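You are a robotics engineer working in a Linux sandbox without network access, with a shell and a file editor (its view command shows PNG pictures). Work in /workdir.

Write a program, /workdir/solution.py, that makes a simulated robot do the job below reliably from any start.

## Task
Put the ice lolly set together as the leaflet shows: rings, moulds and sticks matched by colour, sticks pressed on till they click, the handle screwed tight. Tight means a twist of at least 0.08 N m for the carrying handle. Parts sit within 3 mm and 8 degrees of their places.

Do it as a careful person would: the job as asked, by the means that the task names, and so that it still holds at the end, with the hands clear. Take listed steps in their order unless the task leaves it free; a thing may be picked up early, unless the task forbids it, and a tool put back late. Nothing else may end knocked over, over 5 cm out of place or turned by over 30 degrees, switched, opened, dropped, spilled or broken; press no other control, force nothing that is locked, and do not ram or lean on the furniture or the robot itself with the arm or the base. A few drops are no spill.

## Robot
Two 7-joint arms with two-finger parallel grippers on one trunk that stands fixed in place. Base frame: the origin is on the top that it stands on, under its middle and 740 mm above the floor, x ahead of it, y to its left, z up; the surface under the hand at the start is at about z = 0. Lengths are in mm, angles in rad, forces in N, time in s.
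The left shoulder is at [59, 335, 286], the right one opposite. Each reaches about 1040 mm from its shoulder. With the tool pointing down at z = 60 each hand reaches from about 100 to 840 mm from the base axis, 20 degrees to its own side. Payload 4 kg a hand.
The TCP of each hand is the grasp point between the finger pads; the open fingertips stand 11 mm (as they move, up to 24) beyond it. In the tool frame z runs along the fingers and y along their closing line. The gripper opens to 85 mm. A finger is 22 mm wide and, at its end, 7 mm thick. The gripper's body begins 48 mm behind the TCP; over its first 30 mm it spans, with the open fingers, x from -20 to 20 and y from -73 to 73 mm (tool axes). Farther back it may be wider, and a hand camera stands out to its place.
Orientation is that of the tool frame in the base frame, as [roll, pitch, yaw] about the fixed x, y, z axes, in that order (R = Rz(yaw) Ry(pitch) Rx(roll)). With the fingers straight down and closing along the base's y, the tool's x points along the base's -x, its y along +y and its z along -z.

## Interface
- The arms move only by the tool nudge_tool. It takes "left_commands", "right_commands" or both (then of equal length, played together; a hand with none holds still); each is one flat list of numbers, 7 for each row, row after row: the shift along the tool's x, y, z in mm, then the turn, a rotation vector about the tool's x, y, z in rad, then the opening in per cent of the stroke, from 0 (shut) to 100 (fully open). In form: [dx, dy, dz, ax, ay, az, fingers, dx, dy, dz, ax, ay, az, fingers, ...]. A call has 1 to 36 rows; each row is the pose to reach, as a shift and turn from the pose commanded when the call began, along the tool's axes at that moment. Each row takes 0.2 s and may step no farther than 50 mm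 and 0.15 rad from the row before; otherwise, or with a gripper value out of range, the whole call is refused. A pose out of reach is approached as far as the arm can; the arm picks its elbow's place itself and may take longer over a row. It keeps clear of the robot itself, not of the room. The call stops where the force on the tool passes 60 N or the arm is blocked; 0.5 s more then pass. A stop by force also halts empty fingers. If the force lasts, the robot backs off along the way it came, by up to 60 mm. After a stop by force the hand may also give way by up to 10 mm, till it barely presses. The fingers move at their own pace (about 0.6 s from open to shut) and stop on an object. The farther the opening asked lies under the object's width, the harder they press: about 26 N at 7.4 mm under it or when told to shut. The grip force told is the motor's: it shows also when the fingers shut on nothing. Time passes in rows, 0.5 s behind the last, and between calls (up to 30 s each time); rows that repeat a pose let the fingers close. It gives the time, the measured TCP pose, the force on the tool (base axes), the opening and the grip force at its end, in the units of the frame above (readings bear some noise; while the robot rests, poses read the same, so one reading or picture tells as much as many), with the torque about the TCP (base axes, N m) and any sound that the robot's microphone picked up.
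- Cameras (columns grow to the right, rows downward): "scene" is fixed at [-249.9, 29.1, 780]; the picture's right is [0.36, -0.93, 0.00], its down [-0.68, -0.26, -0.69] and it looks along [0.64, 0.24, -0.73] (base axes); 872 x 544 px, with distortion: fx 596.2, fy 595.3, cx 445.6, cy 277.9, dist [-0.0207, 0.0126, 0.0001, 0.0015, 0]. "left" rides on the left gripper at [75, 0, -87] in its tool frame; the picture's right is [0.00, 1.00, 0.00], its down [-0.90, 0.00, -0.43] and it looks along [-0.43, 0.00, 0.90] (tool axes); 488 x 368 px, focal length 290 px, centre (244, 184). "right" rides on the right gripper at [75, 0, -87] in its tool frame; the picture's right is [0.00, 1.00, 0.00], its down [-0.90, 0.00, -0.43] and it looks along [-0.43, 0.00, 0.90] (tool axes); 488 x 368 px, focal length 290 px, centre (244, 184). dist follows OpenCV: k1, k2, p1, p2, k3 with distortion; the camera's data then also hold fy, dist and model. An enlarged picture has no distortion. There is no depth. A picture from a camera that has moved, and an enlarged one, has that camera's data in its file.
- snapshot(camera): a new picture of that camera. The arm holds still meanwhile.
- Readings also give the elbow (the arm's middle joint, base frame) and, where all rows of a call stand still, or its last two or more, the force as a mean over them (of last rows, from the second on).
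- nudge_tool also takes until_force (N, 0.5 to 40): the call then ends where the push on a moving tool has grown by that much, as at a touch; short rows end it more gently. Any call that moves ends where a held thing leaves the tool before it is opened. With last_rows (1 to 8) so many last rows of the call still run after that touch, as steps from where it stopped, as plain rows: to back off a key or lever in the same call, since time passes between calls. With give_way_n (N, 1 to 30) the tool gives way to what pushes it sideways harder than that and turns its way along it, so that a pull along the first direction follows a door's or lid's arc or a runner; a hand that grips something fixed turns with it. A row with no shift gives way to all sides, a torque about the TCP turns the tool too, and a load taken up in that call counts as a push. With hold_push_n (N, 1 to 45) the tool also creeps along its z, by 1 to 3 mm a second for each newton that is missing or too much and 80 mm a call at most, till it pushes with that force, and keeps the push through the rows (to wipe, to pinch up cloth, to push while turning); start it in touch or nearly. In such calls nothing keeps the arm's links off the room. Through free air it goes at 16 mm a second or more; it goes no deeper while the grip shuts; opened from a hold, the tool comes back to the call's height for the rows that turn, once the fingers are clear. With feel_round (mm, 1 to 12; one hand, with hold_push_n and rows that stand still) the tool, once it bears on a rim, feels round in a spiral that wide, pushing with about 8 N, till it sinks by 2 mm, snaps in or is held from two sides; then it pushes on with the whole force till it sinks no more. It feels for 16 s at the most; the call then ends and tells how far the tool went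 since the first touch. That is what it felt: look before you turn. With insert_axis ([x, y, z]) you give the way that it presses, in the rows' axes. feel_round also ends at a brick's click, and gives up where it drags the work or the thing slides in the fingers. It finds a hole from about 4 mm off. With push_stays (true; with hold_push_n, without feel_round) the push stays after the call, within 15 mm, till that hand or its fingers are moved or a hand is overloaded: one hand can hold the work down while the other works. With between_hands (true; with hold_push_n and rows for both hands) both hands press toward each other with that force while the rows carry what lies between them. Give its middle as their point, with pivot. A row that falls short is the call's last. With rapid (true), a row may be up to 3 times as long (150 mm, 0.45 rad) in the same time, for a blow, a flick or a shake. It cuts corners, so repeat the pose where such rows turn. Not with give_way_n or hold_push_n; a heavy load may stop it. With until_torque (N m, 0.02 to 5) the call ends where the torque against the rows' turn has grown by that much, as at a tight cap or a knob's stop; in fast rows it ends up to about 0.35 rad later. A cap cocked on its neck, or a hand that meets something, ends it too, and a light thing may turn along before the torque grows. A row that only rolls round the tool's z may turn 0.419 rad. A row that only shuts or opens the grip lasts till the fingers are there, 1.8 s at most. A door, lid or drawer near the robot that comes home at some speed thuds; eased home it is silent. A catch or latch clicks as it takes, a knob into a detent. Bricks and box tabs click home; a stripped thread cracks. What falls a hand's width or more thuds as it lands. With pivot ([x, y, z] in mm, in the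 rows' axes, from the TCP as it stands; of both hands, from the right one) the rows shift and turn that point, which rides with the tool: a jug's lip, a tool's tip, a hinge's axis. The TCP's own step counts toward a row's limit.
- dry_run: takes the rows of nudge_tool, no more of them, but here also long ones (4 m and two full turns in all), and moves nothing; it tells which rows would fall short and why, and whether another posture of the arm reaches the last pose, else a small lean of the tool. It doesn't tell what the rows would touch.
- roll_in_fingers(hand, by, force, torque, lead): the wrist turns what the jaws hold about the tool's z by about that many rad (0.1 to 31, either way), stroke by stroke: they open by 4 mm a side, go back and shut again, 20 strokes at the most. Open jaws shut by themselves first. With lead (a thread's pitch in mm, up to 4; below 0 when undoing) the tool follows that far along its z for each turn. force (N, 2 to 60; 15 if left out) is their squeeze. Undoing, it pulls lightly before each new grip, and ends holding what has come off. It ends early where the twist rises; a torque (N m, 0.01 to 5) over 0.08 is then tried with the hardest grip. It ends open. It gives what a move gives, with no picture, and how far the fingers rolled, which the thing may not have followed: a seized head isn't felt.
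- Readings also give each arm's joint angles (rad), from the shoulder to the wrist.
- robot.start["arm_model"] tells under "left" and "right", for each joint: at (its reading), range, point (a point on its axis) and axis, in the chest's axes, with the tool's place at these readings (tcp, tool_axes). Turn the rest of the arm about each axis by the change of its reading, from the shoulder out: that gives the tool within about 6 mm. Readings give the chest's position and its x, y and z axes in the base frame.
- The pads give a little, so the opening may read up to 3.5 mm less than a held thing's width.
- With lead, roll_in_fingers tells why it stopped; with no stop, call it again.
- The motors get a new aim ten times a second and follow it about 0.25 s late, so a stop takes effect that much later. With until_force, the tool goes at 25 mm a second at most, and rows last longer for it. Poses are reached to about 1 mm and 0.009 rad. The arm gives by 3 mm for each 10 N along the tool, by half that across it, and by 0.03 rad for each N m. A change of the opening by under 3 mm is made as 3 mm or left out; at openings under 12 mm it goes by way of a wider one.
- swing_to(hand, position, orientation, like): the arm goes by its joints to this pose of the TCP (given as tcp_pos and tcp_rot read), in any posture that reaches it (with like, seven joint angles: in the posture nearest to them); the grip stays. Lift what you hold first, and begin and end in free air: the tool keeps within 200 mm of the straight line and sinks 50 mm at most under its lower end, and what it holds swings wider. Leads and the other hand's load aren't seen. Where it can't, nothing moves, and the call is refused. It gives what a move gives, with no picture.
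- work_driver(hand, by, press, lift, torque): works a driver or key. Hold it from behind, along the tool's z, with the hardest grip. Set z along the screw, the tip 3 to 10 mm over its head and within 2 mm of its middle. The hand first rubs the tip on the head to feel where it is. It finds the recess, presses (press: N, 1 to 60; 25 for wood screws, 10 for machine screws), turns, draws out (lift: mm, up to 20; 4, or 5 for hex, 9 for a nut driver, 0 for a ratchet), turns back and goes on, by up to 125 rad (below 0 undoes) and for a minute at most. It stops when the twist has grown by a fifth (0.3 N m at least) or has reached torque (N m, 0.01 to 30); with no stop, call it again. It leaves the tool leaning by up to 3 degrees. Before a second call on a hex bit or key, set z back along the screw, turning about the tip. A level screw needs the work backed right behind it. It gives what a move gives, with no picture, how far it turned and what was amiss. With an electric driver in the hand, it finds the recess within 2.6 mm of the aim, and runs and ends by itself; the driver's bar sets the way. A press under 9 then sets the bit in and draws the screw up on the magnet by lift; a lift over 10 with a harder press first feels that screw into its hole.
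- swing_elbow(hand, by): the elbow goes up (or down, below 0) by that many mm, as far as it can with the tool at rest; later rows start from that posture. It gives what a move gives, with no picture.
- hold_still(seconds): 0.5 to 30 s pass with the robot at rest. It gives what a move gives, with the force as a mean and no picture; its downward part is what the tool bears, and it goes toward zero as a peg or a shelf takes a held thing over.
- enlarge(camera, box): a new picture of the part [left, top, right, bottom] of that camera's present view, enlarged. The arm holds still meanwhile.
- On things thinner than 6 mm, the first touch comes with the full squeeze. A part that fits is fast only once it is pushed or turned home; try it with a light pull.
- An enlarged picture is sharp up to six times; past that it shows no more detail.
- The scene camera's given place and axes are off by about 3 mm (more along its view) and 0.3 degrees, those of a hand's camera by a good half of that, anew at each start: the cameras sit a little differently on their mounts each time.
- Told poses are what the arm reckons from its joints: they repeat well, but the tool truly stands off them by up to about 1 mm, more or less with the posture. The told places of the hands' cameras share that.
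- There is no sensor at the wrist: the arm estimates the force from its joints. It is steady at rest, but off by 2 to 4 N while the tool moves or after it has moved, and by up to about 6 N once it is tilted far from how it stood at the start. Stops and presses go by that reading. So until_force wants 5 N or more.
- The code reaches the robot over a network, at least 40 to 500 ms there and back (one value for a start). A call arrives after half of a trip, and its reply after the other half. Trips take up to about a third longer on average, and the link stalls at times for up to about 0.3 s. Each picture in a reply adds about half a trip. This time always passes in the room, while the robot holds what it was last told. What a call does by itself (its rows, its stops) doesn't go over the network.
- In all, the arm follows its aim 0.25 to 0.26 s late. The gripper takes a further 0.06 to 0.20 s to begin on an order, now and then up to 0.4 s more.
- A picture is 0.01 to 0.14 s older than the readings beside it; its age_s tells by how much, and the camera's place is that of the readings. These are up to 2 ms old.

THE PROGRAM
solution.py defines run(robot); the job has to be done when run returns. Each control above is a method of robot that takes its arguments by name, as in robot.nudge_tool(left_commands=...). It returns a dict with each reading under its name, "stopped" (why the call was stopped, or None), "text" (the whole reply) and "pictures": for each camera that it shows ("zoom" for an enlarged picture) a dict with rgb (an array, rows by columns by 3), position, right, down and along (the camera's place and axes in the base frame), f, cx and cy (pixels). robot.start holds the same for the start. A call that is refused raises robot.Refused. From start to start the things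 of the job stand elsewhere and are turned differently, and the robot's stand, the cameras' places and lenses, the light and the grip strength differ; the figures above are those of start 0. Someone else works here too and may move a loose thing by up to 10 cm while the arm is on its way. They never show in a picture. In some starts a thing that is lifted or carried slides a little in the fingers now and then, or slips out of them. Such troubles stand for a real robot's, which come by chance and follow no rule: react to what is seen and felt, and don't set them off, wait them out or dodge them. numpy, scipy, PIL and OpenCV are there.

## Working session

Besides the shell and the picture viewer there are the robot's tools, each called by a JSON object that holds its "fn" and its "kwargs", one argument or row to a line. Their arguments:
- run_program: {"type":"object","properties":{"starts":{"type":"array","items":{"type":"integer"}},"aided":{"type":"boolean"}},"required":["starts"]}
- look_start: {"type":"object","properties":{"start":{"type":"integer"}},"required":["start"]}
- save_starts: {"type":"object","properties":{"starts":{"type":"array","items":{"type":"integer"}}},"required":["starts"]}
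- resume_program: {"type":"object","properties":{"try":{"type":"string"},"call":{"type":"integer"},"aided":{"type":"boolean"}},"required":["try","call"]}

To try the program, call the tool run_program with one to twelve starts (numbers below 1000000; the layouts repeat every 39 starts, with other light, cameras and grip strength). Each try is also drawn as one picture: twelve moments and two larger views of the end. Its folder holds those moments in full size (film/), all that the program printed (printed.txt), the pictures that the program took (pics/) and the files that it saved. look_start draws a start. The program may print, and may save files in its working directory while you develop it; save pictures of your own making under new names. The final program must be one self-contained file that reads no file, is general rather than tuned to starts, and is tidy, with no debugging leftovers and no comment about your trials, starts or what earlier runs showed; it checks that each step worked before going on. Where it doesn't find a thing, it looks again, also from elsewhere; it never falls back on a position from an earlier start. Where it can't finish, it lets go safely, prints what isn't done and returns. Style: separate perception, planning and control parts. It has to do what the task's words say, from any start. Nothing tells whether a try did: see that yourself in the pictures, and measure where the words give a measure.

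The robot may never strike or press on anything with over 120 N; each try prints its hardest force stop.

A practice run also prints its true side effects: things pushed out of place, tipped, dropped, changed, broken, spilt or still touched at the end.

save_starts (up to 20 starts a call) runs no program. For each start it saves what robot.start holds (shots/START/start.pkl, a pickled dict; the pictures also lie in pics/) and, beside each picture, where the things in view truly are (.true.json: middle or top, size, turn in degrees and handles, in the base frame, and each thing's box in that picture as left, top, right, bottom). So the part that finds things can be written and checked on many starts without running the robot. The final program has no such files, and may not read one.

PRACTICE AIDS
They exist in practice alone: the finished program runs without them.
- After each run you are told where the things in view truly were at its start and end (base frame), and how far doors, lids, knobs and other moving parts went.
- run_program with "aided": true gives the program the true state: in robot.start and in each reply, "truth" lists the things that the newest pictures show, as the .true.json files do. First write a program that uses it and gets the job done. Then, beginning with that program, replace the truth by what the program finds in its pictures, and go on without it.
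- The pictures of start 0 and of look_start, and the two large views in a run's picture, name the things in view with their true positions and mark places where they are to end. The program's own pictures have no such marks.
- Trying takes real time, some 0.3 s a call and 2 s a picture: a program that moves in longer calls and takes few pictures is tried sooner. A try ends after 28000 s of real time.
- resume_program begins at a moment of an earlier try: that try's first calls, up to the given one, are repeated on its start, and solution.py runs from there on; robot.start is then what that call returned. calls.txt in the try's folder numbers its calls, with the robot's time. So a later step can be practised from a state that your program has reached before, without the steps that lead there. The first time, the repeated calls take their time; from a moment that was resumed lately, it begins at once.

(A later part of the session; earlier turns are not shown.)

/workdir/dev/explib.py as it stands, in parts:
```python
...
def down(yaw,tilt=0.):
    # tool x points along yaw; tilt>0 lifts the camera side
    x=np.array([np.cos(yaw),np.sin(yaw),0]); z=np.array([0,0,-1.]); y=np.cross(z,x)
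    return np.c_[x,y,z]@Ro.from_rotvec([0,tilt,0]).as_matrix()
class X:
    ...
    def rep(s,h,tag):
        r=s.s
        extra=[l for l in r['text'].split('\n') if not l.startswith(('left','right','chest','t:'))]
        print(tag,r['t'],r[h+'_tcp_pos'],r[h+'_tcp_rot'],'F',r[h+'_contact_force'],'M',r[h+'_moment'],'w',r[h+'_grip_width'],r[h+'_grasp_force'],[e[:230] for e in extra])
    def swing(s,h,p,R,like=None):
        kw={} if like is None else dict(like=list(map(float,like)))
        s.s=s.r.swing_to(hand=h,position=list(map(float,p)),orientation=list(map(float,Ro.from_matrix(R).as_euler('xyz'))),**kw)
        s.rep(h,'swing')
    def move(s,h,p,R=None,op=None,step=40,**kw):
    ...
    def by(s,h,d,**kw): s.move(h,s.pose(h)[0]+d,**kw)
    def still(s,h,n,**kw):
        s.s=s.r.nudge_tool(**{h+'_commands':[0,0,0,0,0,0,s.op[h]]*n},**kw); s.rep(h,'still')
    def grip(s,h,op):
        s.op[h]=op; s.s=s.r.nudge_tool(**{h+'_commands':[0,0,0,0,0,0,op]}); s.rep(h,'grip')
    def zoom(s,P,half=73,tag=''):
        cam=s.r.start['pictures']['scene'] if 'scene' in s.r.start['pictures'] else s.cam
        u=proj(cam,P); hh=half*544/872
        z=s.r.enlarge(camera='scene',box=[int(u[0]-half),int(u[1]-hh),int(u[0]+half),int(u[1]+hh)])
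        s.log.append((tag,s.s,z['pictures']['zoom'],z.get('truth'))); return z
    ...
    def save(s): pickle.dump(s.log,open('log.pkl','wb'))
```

```bash
cd /workdir; d=$(ls -d runs/*_start37 | tail -1); echo $d; sed 's/\[-\?3\.1[0-9]*, [^]]*\]//; s/; the commanded pose now.*//; s/the force on the tool changed by as much as was asked/F/' $d/printed.txt | cut -c1-220; cat $d/calls.txt | tail -8
```

```text
runs/008_start37
swing 2.4 [249.5, -150.4, 400.2]  F [-0.8, 0.5, -2.3] M [0.05, -0.25, -0.21] w 85.3 0.0 []
move 4.4 [544.4, 446.0, 199.4]  F [1.4, 1.0, -0.8] M [-0.09, 0.18, -0.02] w 51.2 0.0 []
move 5.6 [545.9, 446.9, 88.5]  F [2.0, 0.5, 0.6] M [-0.08, 0.21, -0.07] w 51.2 0.1 []
grip 7.4 [545.7, 446.6, 88.7]  F [1.7, 0.8, 1.0] M [-0.12, 0.15, -0.07] w 36.4 30.9 []
move 8.8 [545.4, 446.6, 189.0]  F [0.8, -1.6, 0.0] M [0.21, 0.11, -0.12] w 36.4 31.4 []
swing 12.0 [417.3, 254.2, 189.9]  F [0.1, 0.0, -0.3] M [0.05, -0.01, 0.02] w 36.4 31.3 []
OFF 4
move 13.1 [421.3, 254.9, 119.7]  F [1.1, 0.5, 0.6] M [-0.15, 0.11, -0.02] w 36.4 31.1 []
move 14.0 [421.2, 254.6, 120.2]  F [0.8, 0.8, 1.0] M [-0.21, 0.05, -0.01] w 36.4 30.7 []
move 15.2 [421.2, 254.7, 116.7]  F [-0.5, 0.8, 0.1] M [-0.18, -0.1, -0.01] w 36.4 30.9 ["stopped in row 3 (left hand): F
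   TRUE lolly stand [361.0, 275.0, 22.0] -140.0 0
   TRUE lolly mould [421.0, 255.0, 75.0] -110.0 0
move 16.4 [421.6, 254.0, 147.2]  F [0.9, 0.4, 0.5] M [-0.23, 0.11, 0.01] w 36.4 30.5 []
OFF 2.5
move 17.3 [419.8, 255.8, 119.5]  F [0.3, 1.3, -0.7] M [-0.23, 0.04, -0.07] w 36.4 31.2 []
move 18.1 [419.7, 253.7, 119.6]  F [-0.1, 1.3, 0.6] M [-0.29, -0.04, -0.08] w 36.4 30.2 []
move 19.5 [419.3, 254.1, 115.4]  F [0.7, 0.3, 2.0] M [0.04, 0.2, -0.04] w 36.4 31.1 ["stopped in row 3 (left hand): F
   TRUE lolly stand [361.0, 275.0, 22.0] -140.0 0
   TRUE lolly mould [420.0, 254.0, 74.0] -110.0 0
move 20.6 [419.5, 253.9, 145.2]  F [0.9, 0.6, -0.9] M [-0.06, 0.18, -0.14] w 36.4 31.4 []
OFF 1.5
move 21.5 [419.0, 255.2, 119.6]  F [-0.4, -0.3, 0.5] M [0.0, -0.13, -0.06] w 36.4 30.8 []
move 22.4 [418.8, 253.9, 120.1]  F [-0.5, 0.8, -0.3] M [-0.1, -0.07, -0.02] w 36.4 31.3 []
move 23.8 [418.6, 254.3, 114.3]  F [-0.3, -0.5, 1.4] M [0.1, -0.02, 0.0] w 36.4 29.9 ["stopped in row 4 (left hand): F
   TRUE lolly stand [361.0, 275.0, 22.0] -140.0 0
   TRUE lolly mould [419.0, 254.0, 73.0] -110.0 0
move 25.0 [419.0, 254.3, 145.3]  F [-0.1, 0.4, -0.6] M [-0.04, 0.0, 0.02] w 36.4 30.6 []
OFF 0
move 25.8 [417.7, 254.5, 119.5]  F [1.5, 0.5, -0.8] M [-0.07, 0.21, -0.07] w 36.4 30.7 []
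move 26.7 [417.6, 254.3, 119.9]  F [0.6, 0.6, -0.6] M [-0.09, 0.08, -0.08] w 36.4 30.9 []
move 29.2 [417.2, 254.2, 90.7]  F [0.0, -1.0, 1.0] M [0.16, 0.1, 0.06] w 36.4 31.0 ["stopped in row 9 (left hand): F
   TRUE lolly stand [361.0, 275.0, 22.0] -140.0 0
   TRUE lolly mould [417.0, 254.0, 49.0] -110.0 0
grip 30.6 [417.2, 254.2, 90.7]  F [0.1, -1.2, 0.1] M [0.13, 0.1, 0.06] w 47.2 0.0 []
move 31.9 [416.6, 254.7, 211.1]  F [0.5, -0.4, -1.2] M [-0.11, 0.02, 0.04] w 47.2 0.2 []
   TRUE lolly stand [361.0, 275.0, 22.0] -140.0 0
   TRUE lolly mould [417.0, 254.0, 49.0] -110.0 0
swing 39.8 [202.2, 102.2, 219.5]  F [-1.0, 0.9, -0.1] M [-0.22, -0.21, 0.13] w 47.2 0.2 []
grip 41.1 [202.3, 102.2, 219.6]  F [-1.1, 0.9, 0.0] M [-0.22, -0.22, 0.14] w 38.4 0.1 []
move 42.4 [202.3, 102.1, 100.3]  F [0.5, 0.3, 1.2] M [0.06, 0.09, -0.02] w 38.4 0.1 []
grip 43.6 [202.5, 102.2, 100.7]  F [0.7, 0.2, 1.6] M [0.04, 0.13, -0.05] w 16.4 31.1 []
move 45.0 [201.8, 102.3, 220.7]  F [0.2, 1.5, 0.0] M [-0.26, -0.01, -0.08] w 16.4 30.9 []
swing 49.3 [417.3, 254.9, 219.7]  F [0.0, 0.3, 0.2] M [-0.06, -0.15, -0.03] w 16.4 30.7 []
move 50.4 [416.5, 254.4, 139.9]  F [1.1, -0.7, 1.7] M [0.12, 0.15, -0.13] w 16.4 31.0 []
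move 51.3 [418.3, 254.2, 140.4]  F [1.0, 0.5, -0.5] M [-0.07, 0.17, -0.14] w 16.4 31.1 []
move 53.7 [417.7, 254.0, 123.8]  F [-0.3, 0.1, 1.8] M [-0.08, -0.07, 0.04] w 16.4 30.4 ['heard: snap', "stopped in row 9 (left hand): F
   TRUE lolly stick [417.0, 255.0, 82.0] -110.0 0
move 54.8 [417.9, 254.0, 123.7]  F [-0.5, 0.1, 3.4] M [-0.09, -0.05, 0.04] w 16.4 30.5 []
move 55.7 [418.2, 254.0, 123.6]  F [-1.3, 0.2, 8.3] M [-0.09, 0.04, 0.04] w 16.4 30.9 []
move 56.6 [418.2, 254.0, 123.5]  F [-1.0, 0.1, 10.4] M [-0.09, 0.01, 0.04] w 16.4 30.6 []
move 57.5 [418.2, 254.0, 123.5]  F [-1.4, 0.1, 15.1] M [-0.09, 0.07, 0.03] w 16.4 30.4 []
move 58.4 [418.9, 254.1, 123.5]  F [-1.6, 0.8, 17.2] M [-0.2, 0.07, 0.02] w 16.4 31.1 []
move 59.2 [419.8, 254.1, 123.3]  F [-2.0, 0.0, 21.8] M [-0.1, 0.06, 0.01] w 16.4 31.5 []
move 60.1 [420.1, 253.7, 123.2]  F [-0.4, 0.6, 25.1] M [0.0, 0.19, 0.02] w 16.4 30.9 []
move 61.0 [420.5, 254.1, 123.2]  F [-0.5, 0.1, 27.1] M [-0.05, 0.22, 0.02] w 16.4 31.0 []
   TRUE lolly stick [419.0, 255.0, 81.0] -110.0 1
grip 63.4 [420.5, 253.9, 123.7]  F [1.7, 0.2, -0.6] M [-0.11, 0.27, -0.07] w 38.8 0.0 []
move 64.7 [418.1, 254.4, 211.7]  F [1.2, -0.4, 0.2] M [-0.02, 0.15, -0.04] w 38.8 0.0 []
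   TRUE lolly stick [418.0, 254.0, 82.0] -110.0 0
swing 70.0 [154.5, 56.1, 249.7]  F [0.9, 0.9, 0.3] M [-0.13, 0.11, -0.12] w 38.8 0.1 []
grip 71.5 [154.7, 56.2, 249.7]  F [0.9, 0.8, 0.3] M [-0.11, 0.11, -0.11] w 50.8 0.1 []
move 72.7 [156.0, 55.7, 143.5]  F [0.2, 0.6, -0.7] M [-0.09, -0.02, -0.01] w 50.8 0.0 []
grip 74.4 [155.8, 55.7, 143.6]  F [0.6, 0.7, -0.7] M [-0.1, 0.01, 0.0] w 0.0 21.0 []
move 75.5 [155.0, 55.7, 219.1]  F [0.9, 1.2, 0.0] M [-0.21, 0.02, -0.03] w 0.0 23.4 ['stopped in row 3 (left hand): the held thing left the tool; the commanded pose is now the measured one']
swing 78.8 [361.1, 275.2, 290.1]  F [-0.3, -1.7, 0.9] M [0.21, -0.08, -0.09] w 0.0 23.4 []
move 80.1 [361.1, 275.0, 189.4]  F [1.3, -1.0, 1.0] M [0.16, 0.18, -0.06] w 0.0 23.3 []
move 80.9 [361.4, 274.8, 191.0]  F [0.1, -0.5, -0.5] M [0.11, 0.04, -0.05] w 0.0 23.3 []
move 84.4 [360.3, 275.3, 148.9]  F [1.8, 2.2, -0.4] M [-0.43, 0.42, 0.0] w 0.0 23.3 []
   TRUE carrying handle [146.0, 45.0, 75.0] -127.0 13
grip 86.0 [360.4, 275.1, 149.2]  F [1.7, 2.2, -0.4] M [-0.43, 0.41, 0.0] w 50.8 0.2 []
   TRUE carrying handle [146.0, 45.0, 75.0] -127.0 13
still 88.9 [360.4, 275.1, 149.2]  F [1.7, 2.2, -0.3] M [-0.43, 0.42, 0.0] w 50.8 0.2 []
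   TRUE carrying handle [146.0, 45.0, 75.0] -127.0 13
57 80.1 s nudge_tool
58 80.9 s nudge_tool
59 84.4 s nudge_tool
60 84.6 s enlarge
61 86.0 s nudge_tool
62 86.1 s enlarge
63 88.9 s nudge_tool
64 89.1 s enlarge
```

View /workdir/runs/008_start37/film.png

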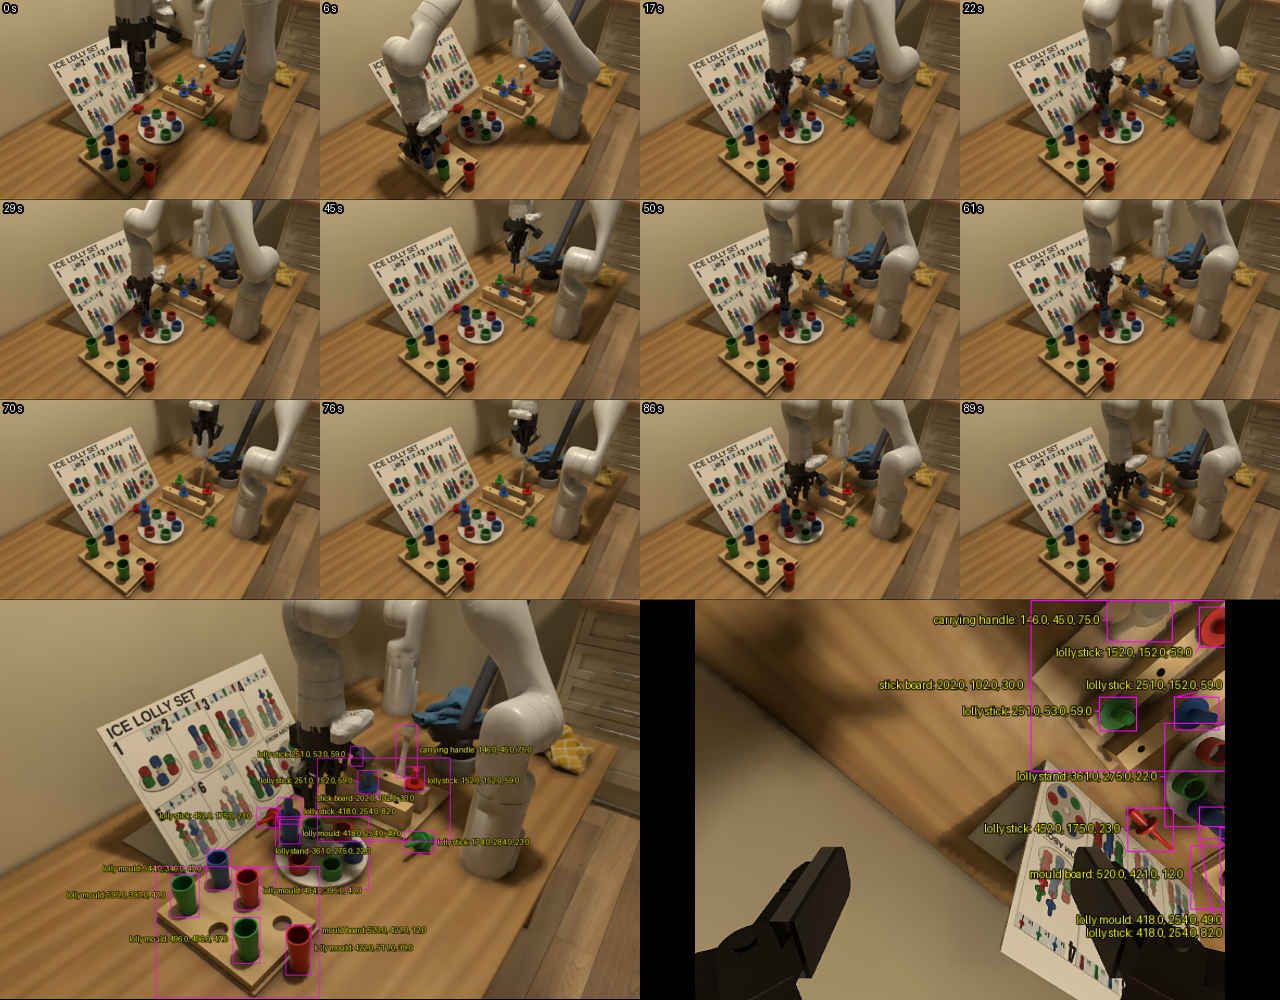

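```bash
cd /workdir; python3 - <<'E'
import pickle
for tag,r,c,tr in pickle.load(open('runs/008_start37/log.pkl','rb')):
    print(r['t'],[(t['centre'],t['tilt']) for t in tr if t['name']=='carrying handle'])
E
cat dev/explib.py > solution.py; cat >> solution.py <<'E'
def run(robot):
    x=X(robot); cam=robot.start['pictures']['scene']
    def tr(z,name,near):
        t=min((t for t in z['truth'] if t['name']==name),key=lambda t:np.linalg.norm(np.array(t['centre'][:2])-near[:2])); print('   TRUE',t['name'],t['centre'],t['yaw'],t['tilt'])
    try:
        x.swing('right',[250,-150,400],down(np.pi))
        C=np.array([361,275.])
        Rg=down(np.pi*.25)
        x.swing('left',[155,56,250],Rg); x.grip('left',60)
        x.move('left',[155,56,143]); x.grip('left',0); x.by('left',[0,0,150])
        x.swing('left',[*C,290],down(np.pi*.75))
        for off in (3,1.5,0):
            print('OFF',off)
            x.move('left',[C[0]+off,C[1],190]); x.move('left',[C[0]+off,C[1],190])
            x.move('left',[C[0]+off,C[1],150],until_force=6,step=3)
            z=x.zoom([*C,40],half=73); tr(z,'carrying handle',C)
        x.grip('left',60)
        z=x.zoom([*C,90],half=140); tr(z,'carrying handle',C)
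        x.still('left',10)
        z=x.zoom([*C,90],half=140); tr(z,'carrying handle',C)
        for i in range(4):
            x.s=robot.roll_in_fingers(hand='left',by=12,force=15,torque=0.12,lead=1.25); x.rep('left','roll'); print(x.s['text'][:600] if i==0 else '')
            z=x.zoom([*C,40],half=73); tr(z,'carrying handle',C); tr(z,'lolly stand',C)
    finally: x.save()
E
```

```text
15.2 [([155.0, 56.0, 74.0], 0)]
19.5 [([155.0, 56.0, 74.0], 0)]
23.8 [([155.0, 56.0, 74.0], 0)]
29.2 [([155.0, 56.0, 74.0], 0)]
31.9 [([155.0, 56.0, 74.0], 0)]
53.7 [([146.0, 47.0, 75.0], 11)]
61.0 [([146.0, 47.0, 75.0], 11)]
64.7 [([146.0, 47.0, 75.0], 11)]
84.4 [([146.0, 45.0, 75.0], 13)]
86.0 [([146.0, 45.0, 75.0], 13)]
88.9 [([146.0, 45.0, 75.0], 13)]
```

{"fn": "run_program", "kwargs": {
  "starts": [37],
  "aided": true
}}

```text
start 37: the program ran to its end; ended at 170 s after 31 calls; force stops 0; side effects: none; picture: runs/009_start37/film.png
truly, at the start (base frame, mm): lolly stand middle [361.0, 275.0, 22.0], turned -140.0 degrees; lolly mould middle [494.0, 395.0, 47.0], turned -135.0 degrees; lolly mould middle [496.0, 496.0, 47.0], turned -135.0 degrees; lolly mould middle [544.0, 346.0, 47.0], turned -135.0 degrees; lolly mould middle [422.0, 511.0, 39.0], turned 104.0 degrees; lolly mould middle [595.0, 397.0, 47.0], turned -135.0 degrees; lolly mould middle [545.0, 446.0, 47.0], turned -135.0 degrees; lolly stick middle [152.0, 152.0, 59.0], turned -135.0 degrees; lolly stick middle [251.0, 53.0, 59.0], turned -135.0 degrees; lolly stick middle [251.0, 152.0, 59.0], turned -135.0 degrees; lolly stick middle [452.0, 175.0, 23.0], turned 140.0 degrees; lolly stick middle [174.0, 284.0, 23.0], turned -144.0 degrees; lolly stick middle [202.0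, 102.0, 59.0], turned -135.0 degrees; carrying handle middle [155.0, 56.0, 74.0], turned -135.0 degrees; lolly leaflet middle [543.0, 86.0, 133.0], turned -131.0 degrees; stick board middle [202.0, 102.0, 30.0], turned -135.0 degrees
truly, at the end (base frame, mm): lolly stand middle [361.0, 274.0, 22.0], turned 172.0 degrees; lolly mould middle [494.0, 395.0, 47.0], turned -135.0 degrees; lolly mould middle [496.0, 496.0, 47.0], turned -135.0 degrees; lolly mould middle [544.0, 346.0, 47.0], turned -135.0 degrees; lolly mould middle [422.0, 511.0, 39.0], turned 104.0 degrees; lolly mould middle [595.0, 397.0, 47.0], turned -135.0 degrees; lolly mould middle [545.0, 446.0, 47.0], turned -135.0 degrees; lolly stick middle [152.0, 152.0, 59.0], turned -135.0 degrees; lolly stick middle [251.0, 53.0, 59.0], turned -135.0 degrees; lolly stick middle [251.0, 152.0, 59.0], turned -135.0 degrees; lolly stick middle [452.0, 175.0, 23.0], turned 140.0 degrees; lolly stick middle [174.0, 284.0, 23.0], turned -144.0 degrees; lolly stick middle [202.0, 103.0, 59.0], turned -135.0 degrees; carrying handle middle [361.0, 274.0, 96.0], turned -92.0 degrees; stick board middle [202.0, 103.0, 30.0], turned -135.0 degrees; mould board middle [520.0, 421.0, 12.0], turned -135.0 degrees
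.1 30.7 []
move 23.7 [361.0, 274.5, 189.8] [-3.14, 0.0, 2.356] F [1.0, 0.4, -0.4] M [-0.07, 0.25, -0.03] w 32.1 30.8 []
move 26.2 [360.2, 275.5, 170.3] [3.142, 0.0, 2.358] F [0.1, 1.9, 0.4] M [-0.25, 0.14, 0.03] w 32.1 30.9 ["stopped in row 9 (left hand): the force on the tool changed by as much as was asked; the commanded pose now lies on the row's line, as far along as the tool got"]
   TRUE carrying handle [361.0, 275.0, 101.0] -45.0 0
grip 27.7 [360.3, 275.5, 170.2] [3.142, 0.0, 2.358] F [1.0, 1.2, 0.1] M [-0.19, 0.19, 0.04] w 51.7 0.1 []
   TRUE carrying handle [361.0, 275.0, 101.0] -45.0 0
still 30.7 [360.2, 275.5, 170.3] [3.142, 0.0, 2.358] F [0.9, 1.1, 0.1] M [-0.19, 0.18, 0.05] w 51.7 0.1 []
   TRUE carrying handle [361.0, 275.0, 101.0] -45.0 0
roll 80.5 [359.7, 274.3, 168.6] [3.14, -0.003, -0.215] F [1.1, -0.8, -0.3] M [0.08, 0.1, -0.08] w 47.6 0.2 ['fingers rolled: 12.008', 'strokes: 5']
t: 80.5
left_tcp_pos: [359.7, 274.3, 168.6]
left_tcp_rot: [3.14, -0.003, -0.215]
left_contact_force: [1.1, -0.8, -0.3]
left_mean force: [1.04, -0.5, 0.19]
left_moment: [0.08, 0.1, -0.08]
left_grip_width: 47.6
left_grasp_force: 0.2
left_joint angles: [0.188, 0.19, 0.012, 2.159, -0.005, 0.787, 0.042]
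left_elbow: [140.0, 320.1, 699.0]
right_tcp_pos: [249.9, -149.9, 400.0]
right_tcp_rot: [-3.141, 0.0, 3.14]
right_contact_force: [-1.0, -0.1, -2.3]
right_mean force: [-1.03, 0.02, -2.12]
right_moment: [0.06, -0.12, -0.23]
right_grip_width: 85.3
right_grasp_force: 0.1
right_joint angles: [0.787, -0.12
   TRUE carrying handle [359.0, 274.0, 99.0] -12.0 0
   TRUE lolly stand [359.0, 274.0, 22.0] -148.0 0
roll 131.9 [360.6, 274.4, 167.6] [-3.131, 0.009, -2.807] F [0.3, 0.8, 0.3] M [-0.13, 0.04, -0.08] w 47.6 0.0 ['fingers rolled: 12.008', 'strokes: 5']

   TRUE carrying handle [361.0, 274.0, 96.0] 20.0 0
   TRUE lolly stand [361.0, 274.0, 22.0] -166.0 0
roll 156.8 [360.7, 274.1, 167.3] [-3.13, -0.009, -1.325] F [0.2, 0.2, -0.2] M [-0.2, 0.01, -0.09] w 47.6 0.1 ['fingers rolled: 1.1', 'strokes: 3', 'stopped: the twist at the wrist rose to the torque asked for']

   TRUE carrying handle [362.0, 273.0, 96.0] -76.0 0
   TRUE lolly stand [362.0, 273.0, 22.0] -172.0 0
roll 169.8 [360.9, 273.8, 167.4] [-3.131, -0.01, -1.588] F [0.5, -0.6, 0.1] M [0.05, 0.03, -0.11] w 47.6 0.1 ['fingers rolled: 0.227', 'strokes: 2', 'stopped: the twist at the wrist rose to the torque asked for']

   TRUE carrying handle [361.0, 274.0, 96.0] -92.0 0
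   TRUE lolly stand [361.0, 274.0, 22.0] 172.0 0
```

```bash
cd /workdir; d=$(ls -d runs/*_start37 | tail -1); echo $d; sed 's/\[-\?3\.1[0-9]*, [^]]*\]//; s/; the commanded pose now.*//; s/the force on the tool changed by as much as was asked/F/' $d/printed.txt | cut -c1-420 | grep -v '^right\|^left'; cat $d/calls.txt | tail -14
```

```text
runs/009_start37
swing 2.4 [249.6, -150.3, 400.0]  F [-1.0, 0.1, -1.9] M [0.03, -0.12, -0.23] w 85.3 0.0 []
swing 5.6 [154.5, 56.1, 250.3]  F [0.2, 1.1, 2.3] M [-0.23, -0.02, -0.07] w 85.3 0.0 []
grip 6.8 [155.0, 56.2, 250.3]  F [0.2, 1.1, 2.4] M [-0.23, -0.02, -0.06] w 51.2 0.0 []
move 8.1 [155.3, 56.2, 142.9]  F [0.7, 1.2, 0.4] M [-0.2, 0.12, -0.05] w 51.2 0.1 []
grip 9.9 [155.1, 56.3, 143.2]  F [0.9, 0.7, 1.0] M [-0.14, 0.15, -0.06] w 32.1 30.2 []
move 11.4 [155.1, 56.2, 293.3]  F [0.0, -0.6, -0.6] M [0.07, -0.09, -0.02] w 32.1 30.9 []
swing 13.7 [361.1, 276.0, 289.4]  F [0.6, -1.5, -0.5] M [0.13, 0.08, -0.03] w 32.1 30.8 []
OFF 3
move 15.0 [363.9, 274.4, 190.3]  F [-0.3, 0.2, 0.5] M [-0.07, -0.13, 0.06] w 32.1 30.7 []
move 15.8 [364.0, 275.1, 190.5]  F [1.0, 0.4, 1.0] M [-0.04, 0.1, 0.03] w 32.1 30.9 []
move 17.8 [364.2, 274.3, 179.1]  F [0.8, 0.0, 0.5] M [0.02, 0.21, -0.12] w 32.1 30.4 ["stopped in row 6 (left hand): F
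   TRUE carrying handle [365.0, 274.0, 110.0] -45.0 0
OFF 1.5
move 18.9 [362.2, 275.5, 190.0]  F [1.2, 1.3, -0.5] M [-0.08, 0.2, -0.08] w 32.1 30.6 []
move 19.8 [363.1, 274.6, 189.6]  F [1.5, -0.2, -0.9] M [0.13, 0.22, -0.11] w 32.1 30.7 []
move 21.6 [362.8, 275.0, 179.0]  F [-1.0, 0.7, 0.5] M [-0.06, 0.01, -0.07] w 32.1 30.2 ["stopped in row 6 (left hand): F
   TRUE carrying handle [363.0, 275.0, 110.0] -45.0 1
OFF 0
move 22.8 [361.1, 275.4, 190.0]  F [1.0, 1.0, -0.1] M [-0.15, 0.23, 0.0] w 32.1 30.7 []
move 23.7 [361.0, 274.5, 189.8]  F [1.0, 0.4, -0.4] M [-0.07, 0.25, -0.03] w 32.1 30.8 []
move 26.2 [360.2, 275.5, 170.3]  F [0.1, 1.9, 0.4] M [-0.25, 0.14, 0.03] w 32.1 30.9 ["stopped in row 9 (left hand): F
   TRUE carrying handle [361.0, 275.0, 101.0] -45.0 0
grip 27.7 [360.3, 275.5, 170.2]  F [1.0, 1.2, 0.1] M [-0.19, 0.19, 0.04] w 51.7 0.1 []
   TRUE carrying handle [361.0, 275.0, 101.0] -45.0 0
still 30.7 [360.2, 275.5, 170.3]  F [0.9, 1.1, 0.1] M [-0.19, 0.18, 0.05] w 51.7 0.1 []
   TRUE carrying handle [361.0, 275.0, 101.0] -45.0 0
roll 80.5 [359.7, 274.3, 168.6]  F [1.1, -0.8, -0.3] M [0.08, 0.1, -0.08] w 47.6 0.2 ['fingers rolled: 12.008', 'strokes: 5']
t: 80.5
   TRUE carrying handle [359.0, 274.0, 99.0] -12.0 0
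   TRUE lolly stand [359.0, 274.0, 22.0] -148.0 0
roll 131.9 [360.6, 274.4, 167.6]  F [0.3, 0.8, 0.3] M [-0.13, 0.04, -0.08] w 47.6 0.0 ['fingers rolled: 12.008', 'strokes: 5']

   TRUE carrying handle [361.0, 274.0, 96.0] 20.0 0
   TRUE lolly stand [361.0, 274.0, 22.0] -166.0 0
roll 156.8 [360.7, 274.1, 167.3]  F [0.2, 0.2, -0.2] M [-0.2, 0.01, -0.09] w 47.6 0.1 ['fingers rolled: 1.1', 'strokes: 3', 'stopped: the twist at the wrist rose to the torque asked for']

   TRUE carrying handle [362.0, 273.0, 96.0] -76.0 0
   TRUE lolly stand [362.0, 273.0, 22.0] -172.0 0
roll 169.8 [360.9, 273.8, 167.4]  F [0.5, -0.6, 0.1] M [0.05, 0.03, -0.11] w 47.6 0.1 ['fingers rolled: 0.227', 'strokes: 2', 'stopped: the twist at the wrist rose to the torque asked for']

   TRUE carrying handle [361.0, 274.0, 96.0] -92.0 0
   TRUE lolly stand [361.0, 274.0, 22.0] 172.0 0
18 26.2 s nudge_tool
19 26.3 s enlarge
20 27.7 s nudge_tool
21 27.9 s enlarge
22 30.7 s nudge_tool
23 30.9 s enlarge
24 80.5 s roll_in_fingers
25 80.7 s enlarge
26 131.9 s roll_in_fingers
27 132.1 s enlarge
28 156.8 s roll_in_fingers
29 156.9 s enlarge
30 169.8 s roll_in_fingers
31 170.0 s enlarge
```

```bash
cd /workdir; cat > dev/ortho.py <<'E'
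import pickle, json, numpy as np, cv2
ims=[]
for s in [3,9,12,13,18,19,24,27,28,36,7,1]:
    d=pickle.load(open(f'shots/{s}/start.pkl','rb'))
    c=d['pictures']['scene']
    k=3.4
    Y,X=np.meshgrid(np.arange(950,-750,-k),np.arange(1100,-400,-k))
    P=np.stack([X,Y,0*X],-1)-c['position']; z=P@c['along']
    u=c['cx']+c['f']*(P@c['right'])/z; v=c['cy']+c['f']*(P@c['down'])/z
    u[z<0]=-9
    im=cv2.remap(c['rgb'][:,:,::-1].copy(),u.astype('f4'),v.astype('f4'),cv2.INTER_LINEAR)
    f=lambda x,y:(int((950-y)/k),int((1100-x)/k))
    cv2.line(im,f(-400,-400-707),f(1100,1100-707),(255,255,0),1)
    cv2.line(im,f(750,-800),f(750,1000),(255,0,255),1)
    for p in ((0,0),(60,330),(60,-330)): cv2.circle(im,f(*p),13,(0,255,0),1)
    cv2.putText(im,str(s),(10,30),0,1,(0,255,255),2)
    ims.append(im)
cv2.imwrite('v/a.png',np.vstack([np.hstack(ims[r*4:r*4+4]) for r in range(3)]))
E
python3 dev/ortho.py
```

```text
(no output)
```

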